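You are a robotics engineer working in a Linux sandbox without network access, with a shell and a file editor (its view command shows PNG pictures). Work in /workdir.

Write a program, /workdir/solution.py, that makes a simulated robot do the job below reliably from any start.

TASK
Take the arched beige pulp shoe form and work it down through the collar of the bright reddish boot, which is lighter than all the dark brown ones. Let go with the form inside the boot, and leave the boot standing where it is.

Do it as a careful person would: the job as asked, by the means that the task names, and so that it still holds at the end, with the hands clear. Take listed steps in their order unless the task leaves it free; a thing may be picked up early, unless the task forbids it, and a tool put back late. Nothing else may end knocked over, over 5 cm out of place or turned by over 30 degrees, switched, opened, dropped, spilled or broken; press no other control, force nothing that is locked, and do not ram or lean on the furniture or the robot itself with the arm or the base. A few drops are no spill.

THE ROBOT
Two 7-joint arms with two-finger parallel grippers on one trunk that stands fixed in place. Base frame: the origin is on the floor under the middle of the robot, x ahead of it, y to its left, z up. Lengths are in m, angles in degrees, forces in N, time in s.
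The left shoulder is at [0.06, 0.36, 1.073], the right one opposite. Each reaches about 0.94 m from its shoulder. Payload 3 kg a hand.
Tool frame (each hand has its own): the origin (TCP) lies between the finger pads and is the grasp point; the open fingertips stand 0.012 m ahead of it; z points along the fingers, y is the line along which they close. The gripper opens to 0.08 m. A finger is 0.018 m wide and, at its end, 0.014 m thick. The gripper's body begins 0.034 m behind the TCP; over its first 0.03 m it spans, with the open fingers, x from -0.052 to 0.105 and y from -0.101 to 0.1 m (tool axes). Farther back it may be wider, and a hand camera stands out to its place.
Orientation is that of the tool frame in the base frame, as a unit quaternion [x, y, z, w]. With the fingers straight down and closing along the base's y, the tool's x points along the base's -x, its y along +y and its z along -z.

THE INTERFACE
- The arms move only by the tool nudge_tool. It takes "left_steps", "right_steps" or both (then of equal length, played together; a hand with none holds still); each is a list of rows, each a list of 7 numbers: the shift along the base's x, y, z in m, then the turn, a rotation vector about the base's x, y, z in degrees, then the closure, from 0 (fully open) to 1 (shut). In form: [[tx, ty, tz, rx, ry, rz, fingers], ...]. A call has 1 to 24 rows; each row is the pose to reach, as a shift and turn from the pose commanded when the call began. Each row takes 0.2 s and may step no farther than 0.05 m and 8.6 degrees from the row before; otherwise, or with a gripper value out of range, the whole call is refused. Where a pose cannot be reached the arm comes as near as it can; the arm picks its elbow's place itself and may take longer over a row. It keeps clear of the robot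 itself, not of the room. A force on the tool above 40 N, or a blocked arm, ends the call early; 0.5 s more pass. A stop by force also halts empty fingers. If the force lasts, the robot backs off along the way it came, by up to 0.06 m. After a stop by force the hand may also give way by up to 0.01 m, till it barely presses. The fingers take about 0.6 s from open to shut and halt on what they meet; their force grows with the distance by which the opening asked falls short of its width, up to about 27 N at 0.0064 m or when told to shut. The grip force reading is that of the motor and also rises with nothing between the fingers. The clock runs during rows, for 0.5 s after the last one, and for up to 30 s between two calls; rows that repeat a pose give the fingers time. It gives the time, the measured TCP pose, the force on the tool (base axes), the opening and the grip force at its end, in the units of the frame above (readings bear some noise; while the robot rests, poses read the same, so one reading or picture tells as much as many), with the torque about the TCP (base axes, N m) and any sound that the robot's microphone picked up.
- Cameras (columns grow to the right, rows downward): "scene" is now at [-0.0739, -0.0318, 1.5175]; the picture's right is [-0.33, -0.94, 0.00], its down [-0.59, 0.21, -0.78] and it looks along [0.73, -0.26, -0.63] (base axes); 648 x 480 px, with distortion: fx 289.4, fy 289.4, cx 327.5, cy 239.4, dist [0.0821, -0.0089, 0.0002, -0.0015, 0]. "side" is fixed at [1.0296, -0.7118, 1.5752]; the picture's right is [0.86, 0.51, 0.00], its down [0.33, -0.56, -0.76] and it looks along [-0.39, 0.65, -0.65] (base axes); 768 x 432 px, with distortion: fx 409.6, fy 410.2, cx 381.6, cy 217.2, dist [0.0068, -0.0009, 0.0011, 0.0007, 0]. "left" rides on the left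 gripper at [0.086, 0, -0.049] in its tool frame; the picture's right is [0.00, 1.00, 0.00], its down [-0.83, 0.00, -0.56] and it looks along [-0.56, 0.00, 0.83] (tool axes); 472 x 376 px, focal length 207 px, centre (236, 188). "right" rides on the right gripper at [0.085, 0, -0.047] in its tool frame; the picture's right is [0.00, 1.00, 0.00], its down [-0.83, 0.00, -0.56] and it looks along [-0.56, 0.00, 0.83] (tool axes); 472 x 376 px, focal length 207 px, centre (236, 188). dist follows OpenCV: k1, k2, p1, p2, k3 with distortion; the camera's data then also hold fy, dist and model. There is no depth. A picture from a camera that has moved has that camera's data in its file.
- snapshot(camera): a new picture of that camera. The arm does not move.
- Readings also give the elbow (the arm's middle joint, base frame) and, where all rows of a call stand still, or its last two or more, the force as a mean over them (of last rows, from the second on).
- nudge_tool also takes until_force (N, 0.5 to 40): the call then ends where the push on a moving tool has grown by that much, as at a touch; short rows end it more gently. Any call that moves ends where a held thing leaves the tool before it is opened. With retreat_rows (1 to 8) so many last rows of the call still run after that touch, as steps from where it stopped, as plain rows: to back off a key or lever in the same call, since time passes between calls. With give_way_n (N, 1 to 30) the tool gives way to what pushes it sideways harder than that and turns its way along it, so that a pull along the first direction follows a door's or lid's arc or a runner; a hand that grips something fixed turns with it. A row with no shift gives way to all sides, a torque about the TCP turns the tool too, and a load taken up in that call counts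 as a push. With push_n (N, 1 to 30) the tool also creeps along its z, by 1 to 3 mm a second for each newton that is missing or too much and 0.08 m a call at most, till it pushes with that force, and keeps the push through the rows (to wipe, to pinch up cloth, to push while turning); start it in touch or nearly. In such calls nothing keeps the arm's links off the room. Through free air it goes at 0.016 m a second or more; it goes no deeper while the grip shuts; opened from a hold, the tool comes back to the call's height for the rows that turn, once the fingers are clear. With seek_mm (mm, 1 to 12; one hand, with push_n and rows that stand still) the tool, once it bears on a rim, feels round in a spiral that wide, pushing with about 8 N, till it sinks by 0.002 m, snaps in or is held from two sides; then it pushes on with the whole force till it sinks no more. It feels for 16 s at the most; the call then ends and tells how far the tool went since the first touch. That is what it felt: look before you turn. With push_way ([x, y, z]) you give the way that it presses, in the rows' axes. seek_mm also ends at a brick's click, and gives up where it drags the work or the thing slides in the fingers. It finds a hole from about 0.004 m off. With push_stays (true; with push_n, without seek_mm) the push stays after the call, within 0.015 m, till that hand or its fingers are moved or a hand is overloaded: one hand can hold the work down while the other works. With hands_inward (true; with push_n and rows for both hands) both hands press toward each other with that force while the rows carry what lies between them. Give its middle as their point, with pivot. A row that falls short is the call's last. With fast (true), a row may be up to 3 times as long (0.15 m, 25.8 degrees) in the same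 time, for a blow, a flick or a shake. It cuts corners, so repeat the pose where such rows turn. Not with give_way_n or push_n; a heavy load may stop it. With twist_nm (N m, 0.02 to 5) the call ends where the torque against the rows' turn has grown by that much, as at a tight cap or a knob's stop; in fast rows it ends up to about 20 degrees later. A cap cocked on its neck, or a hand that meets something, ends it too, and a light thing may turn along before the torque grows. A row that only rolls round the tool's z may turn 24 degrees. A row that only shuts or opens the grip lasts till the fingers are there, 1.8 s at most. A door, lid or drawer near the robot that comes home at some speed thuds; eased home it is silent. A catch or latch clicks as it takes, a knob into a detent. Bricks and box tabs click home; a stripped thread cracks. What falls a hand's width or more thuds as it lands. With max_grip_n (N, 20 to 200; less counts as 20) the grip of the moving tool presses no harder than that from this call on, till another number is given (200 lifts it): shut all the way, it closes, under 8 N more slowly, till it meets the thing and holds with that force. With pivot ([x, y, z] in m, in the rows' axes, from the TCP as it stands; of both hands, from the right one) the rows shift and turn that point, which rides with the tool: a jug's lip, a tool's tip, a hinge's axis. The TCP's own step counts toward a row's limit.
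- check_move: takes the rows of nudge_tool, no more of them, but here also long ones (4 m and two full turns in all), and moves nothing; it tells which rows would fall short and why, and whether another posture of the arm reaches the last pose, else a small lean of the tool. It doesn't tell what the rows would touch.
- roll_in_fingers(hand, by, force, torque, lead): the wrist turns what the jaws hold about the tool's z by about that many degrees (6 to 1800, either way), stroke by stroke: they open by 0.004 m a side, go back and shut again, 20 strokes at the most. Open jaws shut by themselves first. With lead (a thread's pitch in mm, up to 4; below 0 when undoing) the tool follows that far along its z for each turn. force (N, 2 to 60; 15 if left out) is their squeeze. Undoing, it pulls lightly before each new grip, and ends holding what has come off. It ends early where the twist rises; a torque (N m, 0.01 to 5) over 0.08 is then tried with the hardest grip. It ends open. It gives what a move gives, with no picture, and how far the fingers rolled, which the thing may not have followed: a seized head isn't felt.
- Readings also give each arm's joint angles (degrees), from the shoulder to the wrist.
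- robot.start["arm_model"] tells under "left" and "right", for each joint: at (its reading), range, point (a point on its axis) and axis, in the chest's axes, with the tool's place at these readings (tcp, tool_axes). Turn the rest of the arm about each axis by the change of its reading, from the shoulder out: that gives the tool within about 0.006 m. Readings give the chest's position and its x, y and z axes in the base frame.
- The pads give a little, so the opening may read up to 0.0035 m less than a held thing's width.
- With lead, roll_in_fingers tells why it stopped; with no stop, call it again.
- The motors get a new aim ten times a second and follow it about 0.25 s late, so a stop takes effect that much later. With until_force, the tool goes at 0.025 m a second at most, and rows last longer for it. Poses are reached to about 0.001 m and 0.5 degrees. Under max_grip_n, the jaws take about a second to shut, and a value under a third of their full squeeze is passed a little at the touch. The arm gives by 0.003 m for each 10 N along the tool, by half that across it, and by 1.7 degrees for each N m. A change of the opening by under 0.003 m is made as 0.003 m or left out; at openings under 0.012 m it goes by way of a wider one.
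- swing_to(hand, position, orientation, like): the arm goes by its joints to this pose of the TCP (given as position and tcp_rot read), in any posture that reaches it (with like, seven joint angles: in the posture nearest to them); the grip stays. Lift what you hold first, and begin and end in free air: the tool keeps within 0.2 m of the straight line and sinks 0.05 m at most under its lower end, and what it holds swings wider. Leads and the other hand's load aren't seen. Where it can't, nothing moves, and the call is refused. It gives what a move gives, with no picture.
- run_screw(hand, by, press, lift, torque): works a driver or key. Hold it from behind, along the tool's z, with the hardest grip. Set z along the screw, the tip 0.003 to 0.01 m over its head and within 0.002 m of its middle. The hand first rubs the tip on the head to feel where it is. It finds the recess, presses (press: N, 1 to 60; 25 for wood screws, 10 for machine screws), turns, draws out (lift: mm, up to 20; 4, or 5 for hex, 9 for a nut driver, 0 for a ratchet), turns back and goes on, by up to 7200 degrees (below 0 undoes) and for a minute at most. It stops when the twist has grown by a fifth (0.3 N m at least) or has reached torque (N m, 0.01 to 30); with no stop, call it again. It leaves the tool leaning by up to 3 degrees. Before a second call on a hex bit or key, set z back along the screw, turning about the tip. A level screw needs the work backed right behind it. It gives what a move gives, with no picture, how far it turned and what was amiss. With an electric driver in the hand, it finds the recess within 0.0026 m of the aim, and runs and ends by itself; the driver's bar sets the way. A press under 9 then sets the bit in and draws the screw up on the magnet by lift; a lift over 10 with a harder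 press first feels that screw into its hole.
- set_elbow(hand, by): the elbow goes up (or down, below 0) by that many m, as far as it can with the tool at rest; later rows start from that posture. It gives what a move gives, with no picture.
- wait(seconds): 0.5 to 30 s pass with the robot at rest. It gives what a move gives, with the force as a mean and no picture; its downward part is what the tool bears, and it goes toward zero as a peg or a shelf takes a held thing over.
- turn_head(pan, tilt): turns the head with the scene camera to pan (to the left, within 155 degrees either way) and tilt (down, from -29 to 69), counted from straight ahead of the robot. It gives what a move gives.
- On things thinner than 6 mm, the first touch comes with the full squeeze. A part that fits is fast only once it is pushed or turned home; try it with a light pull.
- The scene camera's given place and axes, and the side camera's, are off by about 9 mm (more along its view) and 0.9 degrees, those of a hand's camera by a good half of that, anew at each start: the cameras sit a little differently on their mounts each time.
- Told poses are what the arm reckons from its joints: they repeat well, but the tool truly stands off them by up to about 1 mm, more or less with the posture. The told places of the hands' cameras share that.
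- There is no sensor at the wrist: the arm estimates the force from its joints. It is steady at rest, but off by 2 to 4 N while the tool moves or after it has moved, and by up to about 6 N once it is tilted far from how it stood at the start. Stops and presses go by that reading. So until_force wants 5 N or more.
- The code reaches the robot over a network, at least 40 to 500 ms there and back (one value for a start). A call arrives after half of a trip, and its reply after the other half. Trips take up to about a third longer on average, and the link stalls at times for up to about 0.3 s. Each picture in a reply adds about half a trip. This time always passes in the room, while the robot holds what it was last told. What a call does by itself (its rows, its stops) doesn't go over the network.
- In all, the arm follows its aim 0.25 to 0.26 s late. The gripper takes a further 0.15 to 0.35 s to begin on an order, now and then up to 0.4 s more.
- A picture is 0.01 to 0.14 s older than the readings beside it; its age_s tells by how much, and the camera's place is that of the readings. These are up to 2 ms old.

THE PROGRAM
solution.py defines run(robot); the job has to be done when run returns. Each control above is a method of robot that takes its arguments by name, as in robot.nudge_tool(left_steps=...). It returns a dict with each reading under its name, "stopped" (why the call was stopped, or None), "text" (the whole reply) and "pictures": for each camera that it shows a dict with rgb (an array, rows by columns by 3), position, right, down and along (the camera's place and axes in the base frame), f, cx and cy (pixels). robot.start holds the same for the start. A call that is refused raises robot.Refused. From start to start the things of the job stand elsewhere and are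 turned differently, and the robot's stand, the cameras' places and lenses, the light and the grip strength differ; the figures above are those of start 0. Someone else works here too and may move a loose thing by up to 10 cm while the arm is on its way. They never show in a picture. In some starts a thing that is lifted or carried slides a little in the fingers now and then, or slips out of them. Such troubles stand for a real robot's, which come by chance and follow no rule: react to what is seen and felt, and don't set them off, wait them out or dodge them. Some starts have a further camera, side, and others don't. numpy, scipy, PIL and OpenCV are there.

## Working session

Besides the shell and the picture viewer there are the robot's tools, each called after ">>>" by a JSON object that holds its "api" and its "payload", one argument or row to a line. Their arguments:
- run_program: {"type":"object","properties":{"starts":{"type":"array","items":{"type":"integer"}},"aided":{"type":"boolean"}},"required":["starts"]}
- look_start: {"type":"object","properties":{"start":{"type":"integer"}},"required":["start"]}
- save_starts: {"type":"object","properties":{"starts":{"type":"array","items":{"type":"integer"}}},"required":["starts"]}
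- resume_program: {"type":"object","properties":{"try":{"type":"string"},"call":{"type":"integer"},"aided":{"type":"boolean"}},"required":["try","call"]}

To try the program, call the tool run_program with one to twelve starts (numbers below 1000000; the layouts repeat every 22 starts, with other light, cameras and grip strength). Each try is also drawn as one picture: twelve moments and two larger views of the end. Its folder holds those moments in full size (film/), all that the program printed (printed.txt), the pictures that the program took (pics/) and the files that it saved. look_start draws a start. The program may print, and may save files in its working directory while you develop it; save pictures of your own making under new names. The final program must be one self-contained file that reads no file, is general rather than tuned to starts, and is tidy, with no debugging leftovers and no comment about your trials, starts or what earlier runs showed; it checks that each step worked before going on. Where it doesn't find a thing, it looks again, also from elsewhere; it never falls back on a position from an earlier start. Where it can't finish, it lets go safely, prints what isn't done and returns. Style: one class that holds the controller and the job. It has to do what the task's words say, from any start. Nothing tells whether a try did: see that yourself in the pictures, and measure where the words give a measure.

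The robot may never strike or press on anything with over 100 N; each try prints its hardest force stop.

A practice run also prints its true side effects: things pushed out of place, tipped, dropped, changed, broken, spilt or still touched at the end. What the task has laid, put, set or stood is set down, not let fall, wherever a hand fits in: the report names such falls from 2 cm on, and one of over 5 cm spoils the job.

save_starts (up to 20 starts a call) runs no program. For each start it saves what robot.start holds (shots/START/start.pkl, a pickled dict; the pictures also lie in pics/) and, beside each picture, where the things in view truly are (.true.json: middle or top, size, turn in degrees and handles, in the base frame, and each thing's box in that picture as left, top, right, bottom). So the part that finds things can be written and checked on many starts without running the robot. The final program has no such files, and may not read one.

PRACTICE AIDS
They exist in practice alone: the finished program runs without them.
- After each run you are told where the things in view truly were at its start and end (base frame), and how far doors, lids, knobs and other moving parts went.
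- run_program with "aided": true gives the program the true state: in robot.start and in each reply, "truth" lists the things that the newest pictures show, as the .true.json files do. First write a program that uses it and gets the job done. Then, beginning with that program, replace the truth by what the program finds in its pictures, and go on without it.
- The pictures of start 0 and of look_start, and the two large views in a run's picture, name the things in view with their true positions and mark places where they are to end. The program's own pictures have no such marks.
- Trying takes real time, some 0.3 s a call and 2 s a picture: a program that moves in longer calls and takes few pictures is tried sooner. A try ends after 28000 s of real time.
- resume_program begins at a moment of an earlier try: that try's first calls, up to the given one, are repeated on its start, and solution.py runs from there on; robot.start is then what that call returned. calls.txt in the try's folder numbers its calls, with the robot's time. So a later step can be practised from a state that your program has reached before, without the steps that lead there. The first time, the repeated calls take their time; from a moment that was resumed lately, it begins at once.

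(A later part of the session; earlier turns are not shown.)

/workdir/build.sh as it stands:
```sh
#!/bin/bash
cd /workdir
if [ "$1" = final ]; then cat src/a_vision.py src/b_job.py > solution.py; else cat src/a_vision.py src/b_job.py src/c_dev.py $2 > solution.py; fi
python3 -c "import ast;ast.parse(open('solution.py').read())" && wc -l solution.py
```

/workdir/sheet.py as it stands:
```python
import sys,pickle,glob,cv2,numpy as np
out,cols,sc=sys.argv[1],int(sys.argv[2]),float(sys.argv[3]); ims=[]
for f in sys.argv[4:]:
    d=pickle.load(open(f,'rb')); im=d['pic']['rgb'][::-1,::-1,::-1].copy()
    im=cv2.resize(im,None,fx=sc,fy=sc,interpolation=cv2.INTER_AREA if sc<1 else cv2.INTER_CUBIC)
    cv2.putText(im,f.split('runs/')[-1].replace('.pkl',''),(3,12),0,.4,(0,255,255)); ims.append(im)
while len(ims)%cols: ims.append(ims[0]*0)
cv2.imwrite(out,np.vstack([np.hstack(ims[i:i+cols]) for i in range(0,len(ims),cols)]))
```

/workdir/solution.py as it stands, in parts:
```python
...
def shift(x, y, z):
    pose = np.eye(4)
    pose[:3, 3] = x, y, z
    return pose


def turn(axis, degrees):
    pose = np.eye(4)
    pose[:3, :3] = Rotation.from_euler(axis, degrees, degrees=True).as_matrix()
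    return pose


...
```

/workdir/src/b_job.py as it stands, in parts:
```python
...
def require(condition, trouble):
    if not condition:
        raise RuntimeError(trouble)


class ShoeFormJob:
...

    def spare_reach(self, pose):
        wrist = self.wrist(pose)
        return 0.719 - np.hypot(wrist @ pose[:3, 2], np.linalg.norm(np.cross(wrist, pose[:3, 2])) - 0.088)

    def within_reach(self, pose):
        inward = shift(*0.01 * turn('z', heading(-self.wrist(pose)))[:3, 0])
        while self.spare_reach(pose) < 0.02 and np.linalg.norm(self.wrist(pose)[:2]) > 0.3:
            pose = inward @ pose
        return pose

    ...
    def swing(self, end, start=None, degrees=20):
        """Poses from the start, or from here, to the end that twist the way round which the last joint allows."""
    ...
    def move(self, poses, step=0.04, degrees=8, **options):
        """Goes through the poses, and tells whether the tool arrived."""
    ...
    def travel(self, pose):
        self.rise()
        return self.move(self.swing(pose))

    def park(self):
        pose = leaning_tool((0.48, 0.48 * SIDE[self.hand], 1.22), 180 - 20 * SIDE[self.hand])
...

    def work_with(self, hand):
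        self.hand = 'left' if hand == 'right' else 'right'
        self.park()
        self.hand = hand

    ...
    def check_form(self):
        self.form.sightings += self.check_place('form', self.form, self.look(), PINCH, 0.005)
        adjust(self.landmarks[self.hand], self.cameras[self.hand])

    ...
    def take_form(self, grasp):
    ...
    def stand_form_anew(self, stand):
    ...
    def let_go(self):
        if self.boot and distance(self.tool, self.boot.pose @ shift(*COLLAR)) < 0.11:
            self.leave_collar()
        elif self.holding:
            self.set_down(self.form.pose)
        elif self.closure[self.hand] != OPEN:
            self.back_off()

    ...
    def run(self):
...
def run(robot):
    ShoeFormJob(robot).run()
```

```bash
cd /workdir && ls runs/036_start24/v_1* runs/036_start27/v_1* | tr '\n' ' ' | sed 's/runs.036_start//g'; python3 sheet.py pics/a.png 4 0.8 runs/036_start24/v_{09,10,11,16}* runs/036_start27/v_{09,10,11,16}*
```

```text
24/v_100_lookat.pkl 24/v_101_lookat.pkl 24/v_102_lookat.pkl 24/v_103_lookat.pkl 24/v_104_lookat.pkl 24/v_105_lookat.pkl 24/v_10_checkform.pkl 24/v_11_lookat.pkl 24/v_12_lookat.pkl 24/v_13_lookat.pkl 24/v_14_lookat.pkl 24/v_15_lookat.pkl 24/v_16_lookat.pkl 24/v_17_lookat.pkl 24/v_18_lookat.pkl 24/v_19_lookat.pkl 27/v_100_lookat.pkl 27/v_101_lookat.pkl 27/v_102_lookat.pkl 27/v_103_lookat.pkl 27/v_104_lookat.pkl 27/v_105_lookat.pkl 27/v_106_lookat.pkl 27/v_107_lookat.pkl 27/v_108_lookat.pkl 27/v_109_lookat.pkl 27/v_10_checkform.pkl 27/v_110_lookat.pkl 27/v_111_lookat.pkl 27/v_112_lookat.pkl 27/v_113_lookat.pkl 27/v_114_lookat.pkl 27/v_115_lookat.pkl 27/v_116_lookat.pkl 27/v_117_lookat.pkl 27/v_118_lookat.pkl 27/v_119_lookat.pkl 27/v_11_lookat.pkl 27/v_120_lookat.pkl 27/v_121_lookat.pkl 27/v_122_lookat.pkl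 27/v_123_lookat.pkl 27/v_12_lookat.pkl 27/v_13_lookat.pkl 27/v_14_lookat.pkl 27/v_15_lookat.pkl 27/v_16_lookat.pkl 27/v_17_lookat.pkl 27/v_18_lookat.pkl 27/v_19_lookat.pkl 
```

View /workdir/pics/a.png

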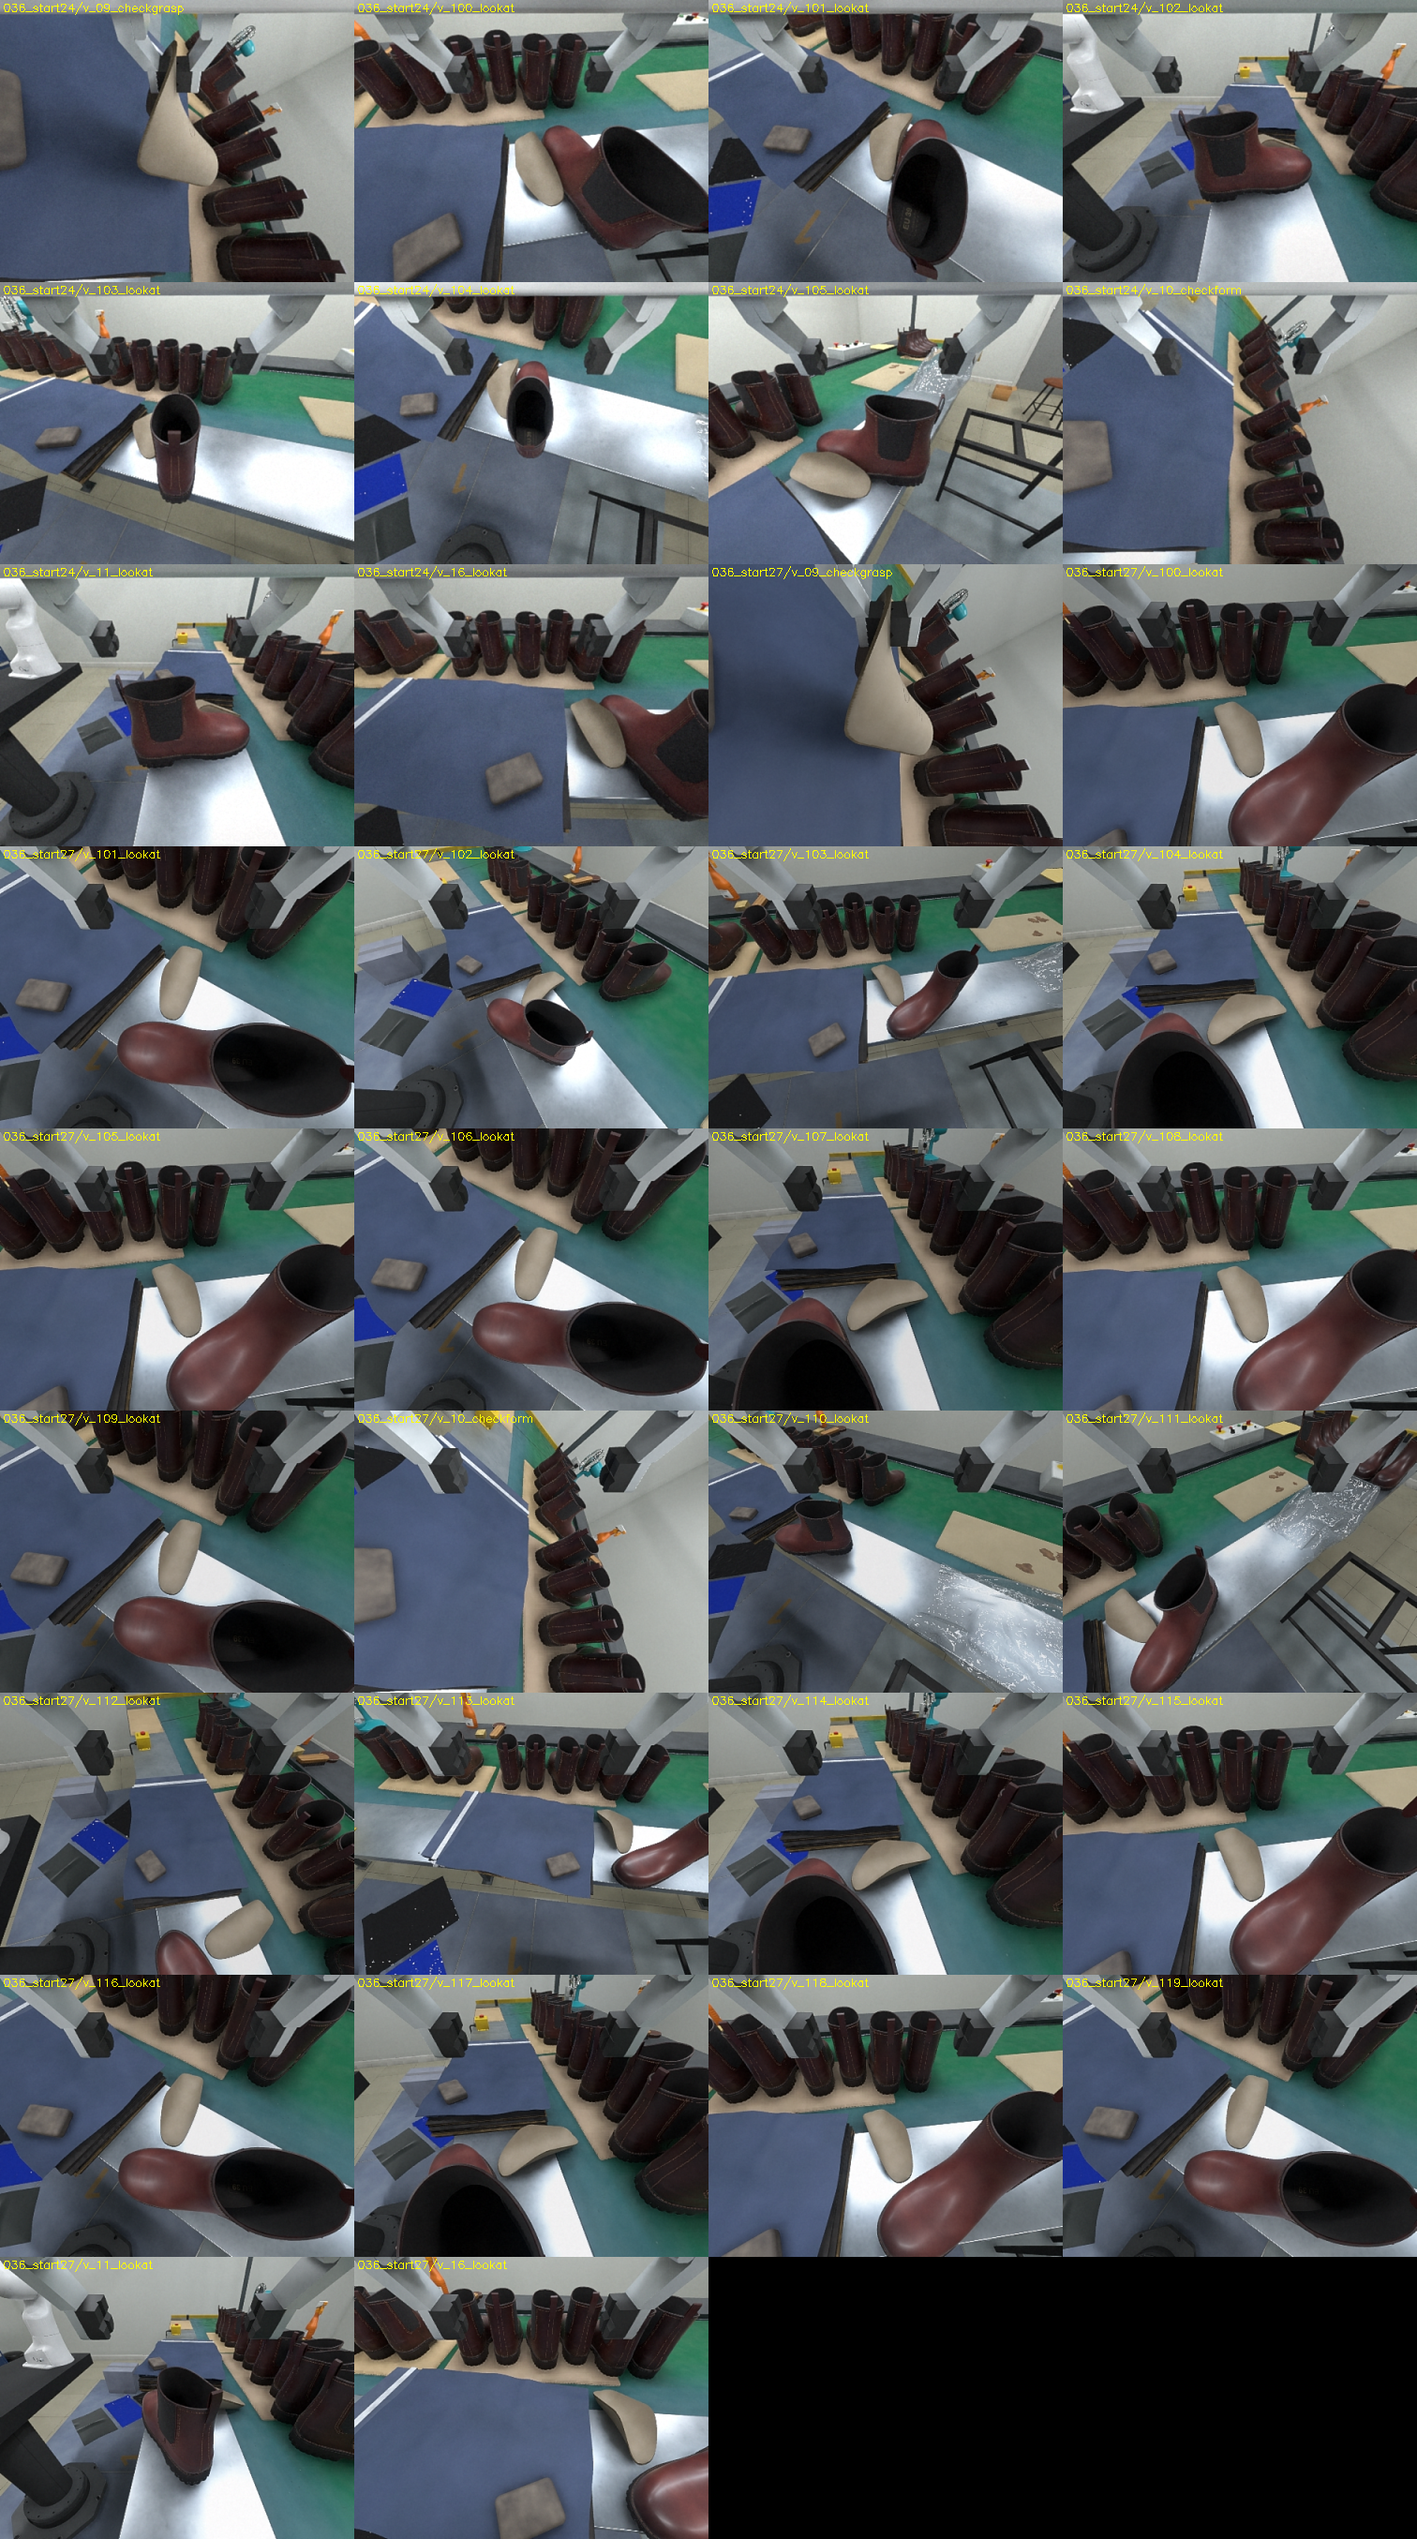

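```bash
cd /workdir && ./build.sh final && awk 'length>120' solution.py; python3 -m pyflakes solution.py 2>&1 | head; sed -n '/^# The job/,/# Moving/p;/# Looking/,$p' solution.py
```

```text
829 solution.py
python3.13: No module named pyflakes
# The job

SIDE = {'left': 1, 'right': -1}
OPEN, AJAR, FREE, LOOSE, SLACK, EASED, SHUT = 0.0, 0.55, 0.8, 0.84, 0.87, 0.92, 1.0
GENTLY = {'step': 0.005, 'degrees': 3, 'until_force': 7}
CLEAR_HEIGHT = 0.27  # So high over the bench, the hand passes over all boots.
ATTEMPTS = 5
# Points within the hand, its camera and the wrist, in the tool's frame.
HAND = np.array([[0, -40, -70], [0, 40, -70], [50, 0, -60], [0, 0, -150], [0, 0, -230]]) / 1000
# What the camera aims at, from how far, and from which sides and elevations.
TOURS = {'boot': ([-0.04, 0, 0.13], 0.28, ((75, 35), (0, 40), (0, 78), (-75, 35))),
         'form': ([0, 0, 0.04], 0.26, ((55, 45), (-30, 50), (10, 68)))}
LOOKOUTS = ((0.75, -0.05, 0.8), (0.75, -0.4, 0.8), (0.75, 0.25, 0.8))
# The form's ways (as for `hanging`) from over the boot, toe first through the collar: the usual one, and a flatter
# and a steeper one for where the arm's reach asks for them. Then it curls in under the instep.
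USUAL = [(-81, 381, 61), (-81, 336, 61), (-60, 302, 61), (-42, 273, 60.5), (-30, 251, 60), (-26, 230, 58.5)]
FLAT = [(-110, 378, 51), (-110, 333, 51), (-83, 302, 51), (-51, 273, 55), (-35, 251, 57), (-29, 230, 56.5)]
STEEP = [(-52, 381, 71), (-52, 336, 71), (-39, 298, 71), (-35, 270, 65), (-29, 251, 61), (-26, 230, 58.5)]
CURL = [(-29, 212, 54.5), (-33, 195, 47.5), (-33, 183, 41.5), (-30, 179, 39.5)]
# The fingers' closure and their way from there on. They slacken so that the toe settles on the insole, take
# a new hold, work the toe forward, lower the loose tongue, and slide the form on into the vamp.
LAYING = ((SLACK, [(-34, 179, 39.5), (-36, 184, 37.5)]),
          (SHUT, [(-36, 184, 37.5), (-34, 185.5, 37), (-31, 185, 36.5), (-28, 183.5, 36.5)]),
          (LOOSE, [(-33, 183.5, 36.5), (-46, 175, 45.5), (-60, 164, 53.5), (-70, 157, 56.5), (-76, 155, 56.5),
                   (-60, 153, 56.5), (-44, 151, 56.5)]))
# At the end of the arm's reach the form curls in less far, and its loose tongue is only leant back into the shaft.
HALF_CURL = [(-27, 212, 55), (-28, 196, 49), (-27, 187, 44)]
LEANING = ((EASED, [(-28, 190, 44), (-38, 188, 47)]),
           (FREE, [(-40, 188, 48), (-56, 180, 56), (-72, 170, 58), (-64, 166, 57)]))
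WAYS = ((USUAL + CURL, LAYING), (FLAT + CURL, LAYING), (STEEP + CURL, LAYING), (STEEP + HALF_CURL, LEANING))


def hanging(x, z, pitch):
    """The form's pose in the boot, toe down by `pitch`, with its pinch point at x and z (mm)."""
    return shift(x / 1000, 0, z / 1000) @ turn('y', pitch) @ shift(*-PINCH)


def pinch(side, roll):
    """The tool's pose on the form: the fingers along the tongue, rolled in its plane, the camera on either side."""
    return shift(*PINCH) @ turn('y', -46.5) @ turn('z', 90 * side) @ turn('x', 180) @ turn('y', roll)


def require(condition, trouble):
    if not condition:
        raise RuntimeError(trouble)


class ShoeFormJob:
    """Drives the robot through the job. A step that fails raises RuntimeError, and the job is taken up afresh."""

    def __init__(self, robot):
        self.robot, self.state, self.hand = robot, robot.start, 'right'
        self.closure = dict.fromkeys(SIDE, OPEN)
        self.cameras = {hand: new_camera(robot.start['pictures'][hand]) for hand in SIDE}
        self.landmarks = {hand: [] for hand in SIDE}
        views = [self.view(hand, robot.start) for hand in SIDE]
        self.guesses = {name: detect(name, views) for name in SURFACES}
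        self.doubted = {}
        self.form = self.boot = self.form_home = self.grasp = self.planned_grasp = None

    # Moving
    # Looking

    def view(self, hand, reply):
        view = new_view(reply['pictures'][hand], self.cameras[hand])
        finger = FINGER + [0, self.state[hand + '_finger_gap'] / 2, 0]
        for side in (-1, 1):
            hide(view, hull(view, self.tool_of(hand), finger * [1, side, 1]), 3 if self.landmarks[hand] else 12)
        return view

    def look(self):
        return self.view(self.hand, self.robot.snapshot(camera=self.hand))

    def look_at(self, target, away, around, elevation):
        """A view of the target, lower if the reach needs it; `around` counts from the side toward the shoulder."""
        facing = shift(*target) @ turn('z', heading(self.shoulder(self.hand) - target) + around)
        for lowered in range(elevation, min(elevation, 44) - 1, -3):
            camera = facing @ turn('y', -lowered) @ shift(away, 0, 0)
            pose = camera @ turn('y', 55.8) @ turn('x', 180) @ shift(-0.086, 0, 0.049)
            if self.boot:
                pose[2, 3] = max(pose[2, 3], self.boot.pose[2, 3] + CLEAR_HEIGHT)
            if self.spare_reach(pose) > -0.02:
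                break
        self.travel(self.within_reach(pose))
        return self.look()

    def measure(self, name, guess):
        """Views the thing from several sides, which also tells where the camera sits; None if it is not there."""
        point, away, sides = TOURS[name]
        camera, landmarks = self.cameras[self.hand], self.landmarks[self.hand]
        for _ in range(3):
            sightings = []
            for side in sides:
                seen = spot(name, self.look_at(apply(guess, point), away, *side), guess, LOOSE_SLACK)
                if seen:
                    sightings += seen.sightings
                    guess = shift(*seen.pose[:3, 3]) @ turn('z', heading(seen.pose[:3, 0]))
            if len(sightings) < 2:
                return None
            thing, mount = new_thing(guess, STANDING_SLACK[name], sightings=sightings), camera.mount.copy()
            views = views_of(thing)
            for spreads, reach in (((30, 10, 3, 1, 0.6), 4), ((2, 1, 0.6), 3), ((2, 1, 0.6, 0.6), 3)):
                adjust(landmarks + [thing], camera, spreads)
                resight(thing, name, views, reach)
            if len(views) >= len(sides) - 1 and thing.support > FAIR_SUPPORT:
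                landmarks.append(thing)
                return thing
            camera.mount = mount
            if landmarks:
                adjust(landmarks)
        return None

    def find(self, name):
        """Measures the thing where it was last seen, or else looks for it along the whole bench."""
        for lookout in (None, *LOOKOUTS):
            if lookout:
                self.guesses[name] = detect(name, [self.look_at(lookout, 0.5, around, 55) for around in (35, -35)])
            for guess in self.guesses[name][:2]:
                thing = self.measure(name, guess)
                if thing and (name == 'form' or is_light(thing.pose, views_of(thing))):
                    self.guesses[name] = [thing.pose]
                    return thing
        raise RuntimeError(f'the {name} is nowhere to be seen standing on the bench')

    def check_place(self, name, thing, view, point, tolerance):
        """Makes sure that the thing is where it was measured, and gives its sighting in the view."""
        seen = spot(name, view, thing.pose, SLIDING_SLACK)
        if seen and distance(seen.pose, thing.pose, point) < tolerance:
            return seen.sightings
        # One view does not outweigh a second full measurement that found the thing in the same place.
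        confirmed = name in self.doubted and distance(self.doubted[name], thing.pose, point) < tolerance
        self.doubted[name] = thing.pose
        if seen and not confirmed:
            self.guesses[name].insert(0, seen.pose)
        require(confirmed, f'the {name} is not seen where it was measured')
        return []

    def check_form(self):
        self.form.sightings += self.check_place('form', self.form, self.look(), PINCH, 0.005)
        adjust(self.landmarks[self.hand], self.cameras[self.hand])

    def check_grasp(self):
        """Measures how the form sits in the fingers, and gives the view with the form blanked out."""
        require(self.holding, 'the form is not in the fingers')
        view, seat, best = self.look(), np.linalg.inv(self.planned_grasp), None
        for slide, roll in lattice([0, 0.006], [0, -10, 10, -20, 20]).reshape(-1, 2):
            held = trace(new_thing(self.tool @ shift(0, 0, slide) @ turn('y', roll), HELD_SLACK, seat), 'form', view)
            if not best or held.support > best.support + 0.05:
                best = held
            if best.support > SURE_SUPPORT:
                break
        require(best.support > FAIR_SUPPORT, 'the form does not sit in the fingers as it should')
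        grasp = relative(best.pose, self.tool)
        slid, turned = distance(grasp, self.planned_grasp), angle(grasp, self.planned_grasp)
        self.grasp = grasp if slid > 0.004 or turned > 2 else self.planned_grasp
        require(slid < 0.008 and turned < 9, 'the form has shifted in the fingers')
        hide(view, silhouette(view, 'form', best.pose), 3)
        return view

    # Planning

    def clears_boot(self, pose):
        return cKDTree(apply(self.boot.pose, SURFACES['boot'].reshape(-1, 3))).query(apply(pose, HAND))[0].min() > 0.1

    def options(self, stands, routes, most_roll):
        """The grasps that suit the form at all the stands and on one of the routes, the easiest first."""
        found = []
        for side, roll in lattice([-1, 1], range(-most_roll, most_roll + 1, 5)).reshape(-1, 2):
            grasp = pinch(side, roll)
            if not all(self.clears_boot(stand @ grasp) for stand in stands):
                continue
            for rank, route in enumerate(routes):
                poses = [pose @ grasp for pose in (stands[0], raised(stands[0], 0.04), *route)]
                spare = min(map(self.spare_reach, poses))
                wound = max(abs(self.winding(pose)[1]) for pose in poses)
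                if spare > 0.002:
                    cost = (roll / 12) ** 2 + 0.04 / spare + max(0, wound - 140) / 10 + 0.4 * side + 0.5 * (rank > 0)
                    found.append(SimpleNamespace(cost=cost, grasp=grasp, rank=rank, poses=poses))
        return sorted(found, key=lambda option: option.cost)

    def plan(self, routes, most_roll, *later_stands):
        """The easiest option for the form as it stands now that the robot's own check lets pass; or None."""
        for option in self.options([self.form.pose, *later_stands], routes, most_roll)[:15]:
            taken, lifted, arrived, *others = option.poses
            near = taken @ shift(0, 0, -0.05)
            way = [*self.swing(raised(near, 0.1), degrees=90), near, taken, lifted, *self.swing(arrived, lifted, 60)]
            try:
                if 'would fall short' not in self.robot.check_move(**self.steps((way + others)[:24]))['text']:
                    return option
            except self.robot.Refused:
                continue
        return None

    def plan_way_in(self):
        """Chooses the grasp and the way. If it helps the reach, the form is first stood anew where it was found."""
        routes = [[self.boot.pose @ hanging(*pose) for pose in sum((way for _, way in stages), way_in)]
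                  for way_in, stages in WAYS]
        stands = [shift(*self.form_home) @ turn('z', heading(self.form_home - self.shoulder('right')) - aside)
                  for aside in (0, 20, 40)]
        for allowed in ((routes[:-1], 15), (routes[:-1], 25), (routes, 25)):
            plan = self.plan(*allowed)
            if not plan:
                choices = [(option.cost, stand) for stand in stands for option in self.options([stand], *allowed)]
                if choices:
                    self.stand_form_anew(min(choices, key=lambda choice: choice[0])[1])
                    plan = self.plan(*allowed)
            if plan:
                return plan.grasp, *WAYS[plan.rank]
        raise RuntimeError('the hand cannot reach into the boot with the form')

    # Handling

    def take_form(self, grasp):
        self.travel(raised(self.form.pose @ grasp @ shift(0, 0, -0.05), 0.1))
        self.check_form()
        self.closure[self.hand] = AJAR
        require(self.move([self.form.pose @ grasp @ shift(0, 0, -0.05)], step=0.02), 'the hand did not reach the form')
        self.check_form()
        way = [self.form.pose @ grasp @ shift(0, 0, back) for back in (-0.04, 0)]
        require(self.move(way, step=0.012), 'the fingers did not reach the tongue')
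        self.grasp = self.planned_grasp = grasp
        self.grip(SHUT, self.tool)
        if self.holding:
            self.move([raised(self.tool, 0.04)], step=0.01)
        self.check_grasp()

    def carry(self, pose):
        """Takes the form up and over to this pose, and tells whether it arrived."""
        end, start = pose @ self.grasp, self.tool
        start[:2, 3] += 0.2 * (end - start)[:2, 3]
        start[2, 3] = max(start[2, 3], end[2, 3] - 0.05)
        return self.move([start], step=0.03) and self.move(self.swing(end), step=0.03)

    def set_down(self, pose):
        """Stands the form on the bench at this pose, and lets go."""
        if np.linalg.norm((pose @ self.grasp - self.tool)[:2, 3]) > 0.06:
            self.carry(raised(pose, 0.16))
        self.move(self.swing(raised(pose, 0.025) @ self.grasp), step=0.02)
        self.move([raised(pose, -0.001) @ self.grasp], **GENTLY)
        self.guesses['form'] = [pose]
        self.back_off()

    def back_off(self):
        self.grip(AJAR, self.tool)
        self.move([self.tool @ shift(0, 0, -0.05)], step=0.015)
        self.closure[self.hand] = OPEN
        self.rise()

    def stand_form_anew(self, stand):
        plan = self.plan([[raised(stand, 0.04), stand]], 25, stand)
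        if not plan:
            self.work_with('left')
            self.form = self.find('form')
            plan = self.plan([[raised(stand, 0.04), stand]], 25, stand)
        require(plan, 'neither hand reaches the form')
        self.take_form(plan.grasp)
        self.set_down(stand)
        self.work_with('right')
        self.form = self.find('form')

    def work_in(self, route):
        """Works the form down through the collar, and tells whether it passed. If not, it is drawn out again."""
        require(self.move([pose @ self.grasp for pose in route[:2]], **GENTLY), 'the form did not get to the collar')
        self.check_grasp()
        poses = [pose @ self.grasp for pose in route]
        if self.move(poses[2:4], **GENTLY) and self.move(poses[4:], **GENTLY) and self.holding:
            return True
        require(self.holding, 'the form is not in the fingers')
        nearest = np.argmin([distance(pose, self.tool) for pose in poses])
        self.move(poses[:max(nearest, 1)][::-1], step=0.008, degrees=4)
        return False

    def lay_down(self, stages):
        """Lays the form on the insole, as far forward as it goes with little force."""
        grasp = self.planned_grasp @ turn('y', np.degrees(rotvec(relative(self.planned_grasp, self.grasp))[1]))
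        for closure, way in stages:
            first, *others = (self.boot.pose @ hanging(*pose) @ grasp for pose in way)
            self.grip(closure, first)
            if not self.move(others, **GENTLY) and closure != SHUT:
                break

    def leave_collar(self):
        """Lets go and goes up, opening wide only once the fingers are over the rim."""
        self.grip(FREE, shift(*-0.004 * self.boot.pose[:3, 0]) @ self.tool)
        self.move([raised(self.tool, 0.04)], step=0.01)
        self.closure[self.hand] = OPEN
        self.rise()

    def let_go(self):
        if self.boot and distance(self.tool, self.boot.pose @ shift(*COLLAR)) < 0.11:
            self.leave_collar()
        elif self.holding:
            self.set_down(self.form.pose)
        elif self.closure[self.hand] != OPEN:
            self.back_off()

    def put_form_in(self):
        self.form = self.find('form')
        if self.form_home is None:
            self.form_home = self.form.pose[:3, 3]
        grasp, way_in, stages = self.plan_way_in()
        self.take_form(grasp)
        for ahead, aside in ((0, 0), (0.002, 0.002), (0.002, -0.002)):
            route = [self.boot.pose @ shift(ahead, aside, 0) @ hanging(*pose) for pose in way_in]
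            arrived = self.carry(route[0])
            self.check_place('boot', self.boot, self.check_grasp(), COLLAR, 0.008)
            require(arrived, 'the hand did not get over the boot')
            if self.work_in(route):
                self.lay_down(stages)
                self.leave_collar()
                return
        raise RuntimeError('the form does not pass the collar')

    def run(self):
        done = False
        for attempts_left in range(ATTEMPTS, -1, -1):
            try:
                self.work_with('right')
                self.boot = self.find('boot')
                done = self.grasp is not None and form_in_collar(self.boot.pose, views_of(self.boot))
                if done or not attempts_left:
                    break
                self.put_form_in()
            except (RuntimeError, self.robot.Refused) as trouble:
                print(f'Setback: {trouble}.')
                self.let_go()
        self.park()
        if not done:
            print('Not done: the form was not seen inside the standing boot.')
        elif form_over_rim(self.boot.pose, views_of(self.boot)):
            print('Not quite done: the form is in the boot, but its tongue stands over the rim.')
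        else:
            print('Done: the form lies in the boot.')


def run(robot):
    ShoeFormJob(robot).run()
```

```bash
cd /workdir && python3 - <<'EOF'
s=open('src/b_job.py').read()
def sub(a,b):
    global s
    assert s.count(a)==1,(a,s.count(a)); s=s.replace(a,b)
sub("# What the camera aims at,","# The tool's pose in a frame at its camera that looks along -x.\nTOOL_AT_CAMERA = turn('y', 55.8) @ turn('x', 180) @ shift(-0.086, 0, 0.049)\n# What the camera aims at,")
sub("""            camera = facing @ turn('y', -lowered) @ shift(away, 0, 0)
            pose = camera @ turn('y', 55.8) @ turn('x', 180) @ shift(-0.086, 0, 0.049)
""","""            pose = facing @ turn('y', -lowered) @ shift(away, 0, 0) @ TOOL_AT_CAMERA
""")
sub("LOOKOUTS = ((0.75, -0.05, 0.8), (0.75, -0.4, 0.8), (0.75, 0.25, 0.8))","LOOKOUTS = ((0.75, -0.05, 0.8), (0.75, -0.4, 0.8), (0.75, 0.25, 0.8))  # Aims for a search along the bench.")
sub("    def spare_reach(self, pose):\n","    def spare_reach(self, pose):\n        \"\"\"How much farther the arm could stretch; its forearm ends 0.088 m beside the tool's axis.\"\"\"\n")
sub("    def within_reach(self, pose):\n","    def within_reach(self, pose):\n        \"\"\"The pose, drawn toward the shoulder as far as need be.\"\"\"\n")
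sub("        return self.move(self.swing(pose))\n\n    def park","        self.move(self.swing(pose))\n\n    def park")
sub("""-0.05), 0.1))
        self.check_form()
""","""-0.05), 0.1))
        require(not self.state['stopped'], 'the hand was stopped on its way to the form')
        self.check_form()
""")
sub("    def take_form(self, grasp):\n","    def take_form(self, grasp):\n        \"\"\"Pinches the tongue and lifts the form, looking twice on the way whether it still stands there.\"\"\"\n")
sub("    def stand_form_anew(self, stand):\n","    def stand_form_anew(self, stand):\n        \"\"\"Moves the form to this pose, with the left hand if the right one cannot take it.\"\"\"\n")
sub("    def let_go(self):\n","    def let_go(self):\n        \"\"\"Frees the hand safely, whichever step has failed.\"\"\"\n")
sub("    def work_with(self, hand):\n","    def work_with(self, hand):\n        \"\"\"Parks the other hand and goes on with this one.\"\"\"\n")
sub("    def run(self):\n","    def run(self):\n        \"\"\"Puts the form in until a fresh look at the boot shows it inside.\"\"\"\n")
open('src/b_job.py','w').write(s)
EOF
./build.sh final && awk 'length>120' solution.py; python3 - <<'EOF'
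import ast
t=ast.parse(open('/workdir/solution.py').read())
defs=[n.name for n in ast.walk(t) if isinstance(n,ast.FunctionDef)]+[x.id for n in t.body if isinstance(n,ast.Assign) for g in n.targets for x in ast.walk(g) if isinstance(x,ast.Name)]
used={n.id for n in ast.walk(t) if isinstance(n,ast.Name) and isinstance(n.ctx,ast.Load)}|{n.attr for n in ast.walk(t) if isinstance(n,ast.Attribute)}
print('unused',[d for d in defs if d not in used])
EOF
grep -n "open(\|pickle\|truth" solution.py; cp solution.py old/final1.py
```

```text
838 solution.py
unused ['__init__']
```

>>> {"api": "run_program", "payload": {
  "starts": [213708,310069,751346,292669,300656,112557,117662,411979,420670,349127,350030]
}}

```text
start 213708: the program ran to its end; ended at 112 s after 54 calls; force stops 0; side effects: none; picture: runs/037_start213708/film.png
truly, at the start (base frame, m): pulp shoe form middle [0.812, 0.086, 0.864], turned -2.0 degrees; reddish left boot middle [0.793, -0.279, 0.859], turned 129.0 degrees; crepe rubber block middle [0.659, 0.072, 0.827], turned -66.0 degrees; wrapping sheet middle [0.76, 0.184, 0.816], its own corners [[0.628, 0.41, 0.818], [0.586, 0.005, 0.817], [0.884, -0.036, 0.818], [0.927, 0.369, 0.816]], 100% lying open; tied sheet bundle middle [0.757, 0.217, 0.787], turned -96.0 degrees
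truly, at the end (base frame, m): pulp shoe form middle [0.802, -0.295, 0.836], turned 129.0 degrees; reddish left boot middle [0.792, -0.279, 0.859], turned 128.0 degrees
Done: the form lies in the boot.

start 310069: the program ran to its end; ended at 102 s after 52 calls; force stops 0; side effects: none; picture: runs/037_start310069/film.png
truly, at the start (base frame, m): pulp shoe form middle [0.762, 0.186, 0.864], turned -2.0 degrees; reddish left boot middle [0.659, -0.206, 0.859], turned 87.0 degrees; crepe rubber block middle [0.609, 0.171, 0.827], turned -66.0 degrees
truly, at the end (base frame, m): pulp shoe form middle [0.658, -0.222, 0.836], turned 87.0 degrees; reddish left boot middle [0.659, -0.205, 0.859], turned 87.0 degrees
Done: the form lies in the boot.

start 751346: the program ran to its end; ended at 110 s after 52 calls; force stops 0; side effects: none; picture: runs/037_start751346/film.png
truly, at the start (base frame, m): pulp shoe form middle [0.862, 0.136, 0.864], turned -2.0 degrees; reddish left boot middle [0.797, -0.132, 0.859], turned 16.0 degrees
truly, at the end (base frame, m): pulp shoe form middle [0.783, -0.134, 0.836], turned 16.0 degrees; reddish left boot middle [0.798, -0.131, 0.859], turned 16.0 degrees
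Done: the form lies in the boot.

start 292669: the program ran to its end; ended at 94 s after 54 calls; force stops 0; side effects: none; picture: runs/037_start292669/film.png
truly, at the start (base frame, m): pulp shoe form middle [0.812, 0.136, 0.864], turned -2.0 degrees; reddish left boot middle [0.802, -0.246, 0.859], turned -124.0 degrees; crepe rubber block middle [0.659, 0.122, 0.827], turned -66.0 degrees
truly, at the end (base frame, m): pulp shoe form middle [0.803, -0.244, 0.834], turned -123.0 degrees; reddish left boot middle [0.799, -0.248, 0.859], turned -123.0 degrees
Done: the form lies in the boot.

start 300656: the program ran to its end; ended at 96 s after 52 calls; force stops 0; side effects: none; picture: runs/037_start300656/film.png
truly, at the start (base frame, m): pulp shoe form middle [0.862, 0.186, 0.864], turned -2.0 degrees; reddish left boot middle [0.836, -0.235, 0.859], turned 3.0 degrees; crepe rubber block middle [0.709, 0.172, 0.827], turned -66.0 degrees; wrapping sheet middle [0.81, 0.284, 0.816], its own corners [[0.678, 0.51, 0.818], [0.636, 0.105, 0.817], [0.934, 0.064, 0.818], [0.977, 0.469, 0.816]], 100% lying open
truly, at the end (base frame, m): pulp shoe form middle [0.823, -0.236, 0.836], turned 3.0 degrees; reddish left boot middle [0.842, -0.236, 0.859], turned 3.0 degrees
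Done: the form lies in the boot.

start 112557: the program ran to its end; ended at 93 s after 52 calls; force stops 0; side effects: none; picture: runs/037_start112557/film.png
truly, at the start (base frame, m): pulp shoe form middle [0.762, 0.136, 0.864], turned -2.0 degrees; reddish left boot middle [0.668, -0.154, 0.859], turned 117.0 degrees; crepe rubber block middle [0.609, 0.121, 0.827], turned -66.0 degrees
truly, at the end (base frame, m): pulp shoe form middle [0.669, -0.161, 0.835], turned 118.0 degrees; reddish left boot middle [0.667, -0.153, 0.859], turned 116.0 degrees
Done: the form lies in the boot.

start 117662: the program ran to its end; ended at 100 s after 52 calls; force stops 0; side effects: none; picture: runs/037_start117662/film.png
truly, at the start (base frame, m): pulp shoe form middle [0.812, 0.136, 0.864], turned -2.0 degrees; reddish left boot middle [0.795, -0.209, 0.859], turned -49.0 degrees; crepe rubber block middle [0.659, 0.121, 0.827], turned -66.0 degrees; wrapping sheet middle [0.76, 0.233, 0.816], its own corners [[0.628, 0.46, 0.818], [0.586, 0.055, 0.817], [0.884, 0.014, 0.818], [0.927, 0.419, 0.816]], 100% lying open
truly, at the end (base frame, m): pulp shoe form middle [0.792, -0.206, 0.835], turned -47.0 degrees; reddish left boot middle [0.796, -0.212, 0.859], turned -48.0 degrees
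Done: the form lies in the boot.

start 411979: the program ran to its end; ended at 106 s after 54 calls; force stops 0; side effects: none; picture: runs/037_start411979/film.png
truly, at the start (base frame, m): pulp shoe form middle [0.762, 0.136, 0.864], turned -2.0 degrees; reddish left boot middle [0.709, -0.262, 0.859], turned 151.0 degrees; crepe rubber block middle [0.609, 0.121, 0.827], turned -66.0 degrees
truly, at the end (base frame, m): pulp shoe form middle [0.712, -0.265, 0.835], turned 150.0 degrees; reddish left boot middle [0.706, -0.262, 0.859], turned 150.0 degrees
Done: the form lies in the boot.

start 420670: the program ran to its end; ended at 94 s after 51 calls; force stops 0; side effects: none; picture: runs/037_start420670/film.png
truly, at the start (base frame, m): pulp shoe form middle [0.862, 0.136, 0.864], turned -2.0 degrees; reddish left boot middle [0.834, -0.142, 0.859], turned -34.0 degrees; crepe rubber block middle [0.709, 0.121, 0.827], turned -66.0 degrees; wrapping sheet middle [0.81, 0.233, 0.816], its own corners [[0.678, 0.46, 0.818], [0.636, 0.055, 0.817], [0.934, 0.014, 0.818], [0.977, 0.419, 0.816]], 100% lying open
truly, at the end (base frame, m): pulp shoe form middle [0.831, -0.138, 0.835], turned -32.0 degrees; reddish left boot middle [0.837, -0.144, 0.859], turned -34.0 degrees
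Done: the form lies in the boot.

start 349127: the program ran to its end; ended at 92 s after 52 calls; force stops 0; side effects: none; picture: runs/037_start349127/film.png
truly, at the start (base frame, m): pulp shoe form middle [0.812, 0.086, 0.864], turned -2.0 degrees; reddish left boot middle [0.73, -0.29, 0.859], turned 44.0 degrees; crepe rubber block middle [0.659, 0.071, 0.827], turned -66.0 degrees
truly, at the end (base frame, m): pulp shoe form middle [0.727, -0.292, 0.835], turned 45.0 degrees; reddish left boot middle [0.732, -0.287, 0.859], turned 45.0 degrees
Done: the form lies in the boot.

start 350030: the program ran to its end; ended at 105 s after 54 calls; force stops 0; side effects: none; picture: runs/037_start350030/film.png
truly, at the start (base frame, m): pulp shoe form middle [0.862, 0.136, 0.864], turned -2.0 degrees; reddish left boot middle [0.786, -0.283, 0.859], turned 151.0 degrees; crepe rubber block middle [0.709, 0.122, 0.827], turned -66.0 degrees; wrapping sheet middle [0.81, 0.234, 0.816], its own corners [[0.678, 0.46, 0.818], [0.636, 0.055, 0.817], [0.934, 0.014, 0.818], [0.977, 0.419, 0.816]], 100% lying open
truly, at the end (base frame, m): pulp shoe form middle [0.791, -0.29, 0.835], turned 151.0 degrees; reddish left boot middle [0.783, -0.284, 0.859], turned 150.0 degrees
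Done: the form lies in the boot.
```

```bash
cd /workdir; wc -l solution.py; cmp solution.py old/final1.py && echo same; ls runs | tail -15
```

```text
838 solution.py
same
036_start27
036_start28
036_start30
036_start31
037_start112557
037_start117662
037_start213708
037_start292669
037_start300656
037_start310069
037_start349127
037_start350030
037_start411979
037_start420670
037_start751346
```

>>> {"api": "run_program", "payload": {
  "starts": [527109,562222,396761,405254,371925,393860,662525,540800,141105,630760,708223],
  "aided": false
}}

```text
start 527109: the program ran to its end; ended at 115 s after 54 calls; force stops 0; side effects: none; picture: runs/038_start527109/film.png
truly, at the start (base frame, m): pulp shoe form middle [0.812, 0.086, 0.864], turned -2.0 degrees; reddish left boot middle [0.737, -0.254, 0.859], turned 145.0 degrees; crepe rubber block middle [0.659, 0.072, 0.827], turned -66.0 degrees; wrapping sheet middle [0.76, 0.184, 0.816], its own corners [[0.628, 0.41, 0.818], [0.586, 0.005, 0.817], [0.884, -0.036, 0.818], [0.927, 0.369, 0.816]], 100% lying open
truly, at the end (base frame, m): pulp shoe form middle [0.743, -0.261, 0.835], turned 145.0 degrees; reddish left boot middle [0.734, -0.254, 0.859], turned 144.0 degrees
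Done: the form lies in the boot.

start 562222: the program ran to its end; ended at 106 s after 53 calls; force stops 0; side effects: none; picture: runs/038_start562222/film.png
truly, at the start (base frame, m): pulp shoe form middle [0.762, 0.086, 0.864], turned -2.0 degrees; reddish left boot middle [0.757, -0.293, 0.859], turned 114.0 degrees; crepe rubber block middle [0.609, 0.072, 0.827], turned -66.0 degrees; wrapping sheet middle [0.71, 0.184, 0.816], its own corners [[0.578, 0.41, 0.818], [0.536, 0.005, 0.817], [0.834, -0.036, 0.818], [0.877, 0.369, 0.816]], 100% lying open
truly, at the end (base frame, m): pulp shoe form middle [0.761, -0.31, 0.836], turned 114.0 degrees; reddish left boot middle [0.755, -0.292, 0.859], turned 113.0 degrees
Done: the form lies in the boot.

start 396761: the program ran to its end; ended at 99 s after 54 calls; force stops 0; side effects: none; picture: runs/038_start396761/film.png
truly, at the start (base frame, m): pulp shoe form middle [0.762, 0.186, 0.864], turned -2.0 degrees; reddish left boot middle [0.736, -0.249, 0.859], turned 158.0 degrees; crepe rubber block middle [0.609, 0.171, 0.827], turned -66.0 degrees; wrapping sheet middle [0.71, 0.283, 0.816], its own corners [[0.578, 0.51, 0.818], [0.536, 0.105, 0.817], [0.834, 0.064, 0.818], [0.877, 0.469, 0.816]], 100% lying open
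truly, at the end (base frame, m): pulp shoe form middle [0.723, -0.249, 0.833], turned 155.0 degrees; reddish left boot middle [0.732, -0.249, 0.859], turned 157.0 degrees
Done: the form lies in the boot.

start 405254: the program ran to its end; ended at 100 s after 54 calls; force stops 0; side effects: none; picture: runs/038_start405254/film.png
truly, at the start (base frame, m): pulp shoe form middle [0.812, 0.136, 0.864], turned -2.0 degrees; reddish left boot middle [0.737, -0.23, 0.859], turned -173.0 degrees
truly, at the end (base frame, m): pulp shoe form middle [0.751, -0.229, 0.836], turned -173.0 degrees; reddish left boot middle [0.734, -0.23, 0.859], turned -173.0 degrees
Done: the form lies in the boot.

start 371925: the program ran to its end; ended at 89 s after 52 calls; force stops 0; side effects: none; picture: runs/038_start371925/film.png
truly, at the start (base frame, m): pulp shoe form middle [0.812, 0.136, 0.864], turned -2.0 degrees; reddish left boot middle [0.741, -0.163, 0.859], turned -60.0 degrees; crepe rubber block middle [0.659, 0.122, 0.827], turned -66.0 degrees; wrapping sheet middle [0.76, 0.234, 0.816], its own corners [[0.628, 0.46, 0.818], [0.586, 0.055, 0.817], [0.884, 0.014, 0.818], [0.927, 0.419, 0.816]], 100% lying open
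truly, at the end (base frame, m): pulp shoe form middle [0.734, -0.151, 0.836], turned -58.0 degrees; reddish left boot middle [0.741, -0.165, 0.859], turned -59.0 degrees
Done: the form lies in the boot.

start 393860: the program ran to its end; ended at 95 s after 52 calls; force stops 0; side effects: none; picture: runs/038_start393860/film.png
truly, at the start (base frame, m): pulp shoe form middle [0.862, 0.136, 0.864], turned -2.0 degrees; reddish left boot middle [0.804, -0.303, 0.859], turned -92.0 degrees; crepe rubber block middle [0.709, 0.122, 0.827], turned -66.0 degrees
truly, at the end (base frame, m): pulp shoe form middle [0.804, -0.314, 0.833], turned -89.0 degrees; reddish left boot middle [0.803, -0.306, 0.859], turned -92.0 degrees
Done: the form lies in the boot.

start 662525: the program ran to its end; ended at 98 s after 52 calls; force stops 0; side effects: none; picture: runs/038_start662525/film.png
truly, at the start (base frame, m): pulp shoe form middle [0.812, 0.186, 0.864], turned -2.0 degrees; reddish left boot middle [0.737, -0.161, 0.859], turned 19.0 degrees; crepe rubber block middle [0.659, 0.171, 0.827], turned -66.0 degrees
truly, at the end (base frame, m): pulp shoe form middle [0.726, -0.164, 0.835], turned 19.0 degrees; reddish left boot middle [0.739, -0.161, 0.859], turned 19.0 degrees
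Done: the form lies in the boot.

start 540800: the program ran to its end; ended at 109 s after 52 calls; force stops 0; side effects: none; picture: runs/038_start540800/film.png
truly, at the start (base frame, m): pulp shoe form middle [0.812, 0.136, 0.864], turned -2.0 degrees; reddish left boot middle [0.765, -0.251, 0.859], turned 64.0 degrees; crepe rubber block middle [0.659, 0.122, 0.827], turned -66.0 degrees; wrapping sheet middle [0.76, 0.234, 0.816], its own corners [[0.628, 0.46, 0.818], [0.586, 0.055, 0.817], [0.884, 0.014, 0.818], [0.927, 0.419, 0.816]], 100% lying open; tied sheet bundle middle [0.757, 0.267, 0.787], turned -96.0 degrees
truly, at the end (base frame, m): pulp shoe form middle [0.757, -0.263, 0.836], turned 63.0 degrees; reddish left boot middle [0.765, -0.249, 0.859], turned 63.0 degrees
Done: the form lies in the boot.

start 141105: the program ran to its end; ended at 103 s after 52 calls; force stops 0; side effects: none; picture: runs/038_start141105/film.png
truly, at the start (base frame, m): pulp shoe form middle [0.762, 0.186, 0.864], turned -2.0 degrees; reddish left boot middle [0.689, -0.234, 0.859], turned -18.0 degrees; crepe rubber block middle [0.609, 0.172, 0.827], turned -66.0 degrees; wrapping sheet middle [0.71, 0.284, 0.816], its own corners [[0.578, 0.51, 0.818], [0.536, 0.105, 0.817], [0.834, 0.064, 0.818], [0.877, 0.469, 0.816]], 100% lying open; tied sheet bundle middle [0.707, 0.317, 0.787], turned -96.0 degrees
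truly, at the end (base frame, m): pulp shoe form middle [0.699, -0.237, 0.833], turned -17.0 degrees; reddish left boot middle [0.69, -0.234, 0.859], turned -18.0 degrees
Done: the form lies in the boot.

start 630760: the program ran to its end; ended at 98 s after 52 calls; force stops 0; side effects: none; picture: runs/038_start630760/film.png
truly, at the start (base frame, m): pulp shoe form middle [0.812, 0.136, 0.864], turned -2.0 degrees; reddish left boot middle [0.695, -0.28, 0.859], turned 97.0 degrees; crepe rubber block middle [0.659, 0.121, 0.827], turned -66.0 degrees
truly, at the end (base frame, m): pulp shoe form middle [0.695, -0.293, 0.836], turned 97.0 degrees; reddish left boot middle [0.694, -0.278, 0.859], turned 96.0 degrees
Done: the form lies in the boot.

start 708223: the program ran to its end; ended at 108 s after 54 calls; force stops 0; side effects: none; picture: runs/038_start708223/film.png
truly, at the start (base frame, m): pulp shoe form middle [0.762, 0.086, 0.864], turned -2.0 degrees; reddish left boot middle [0.746, -0.191, 0.859], turned -131.0 degrees
truly, at the end (base frame, m): pulp shoe form middle [0.755, -0.179, 0.836], turned -130.0 degrees; reddish left boot middle [0.743, -0.191, 0.859], turned -130.0 degrees
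Done: the form lies in the boot.
```

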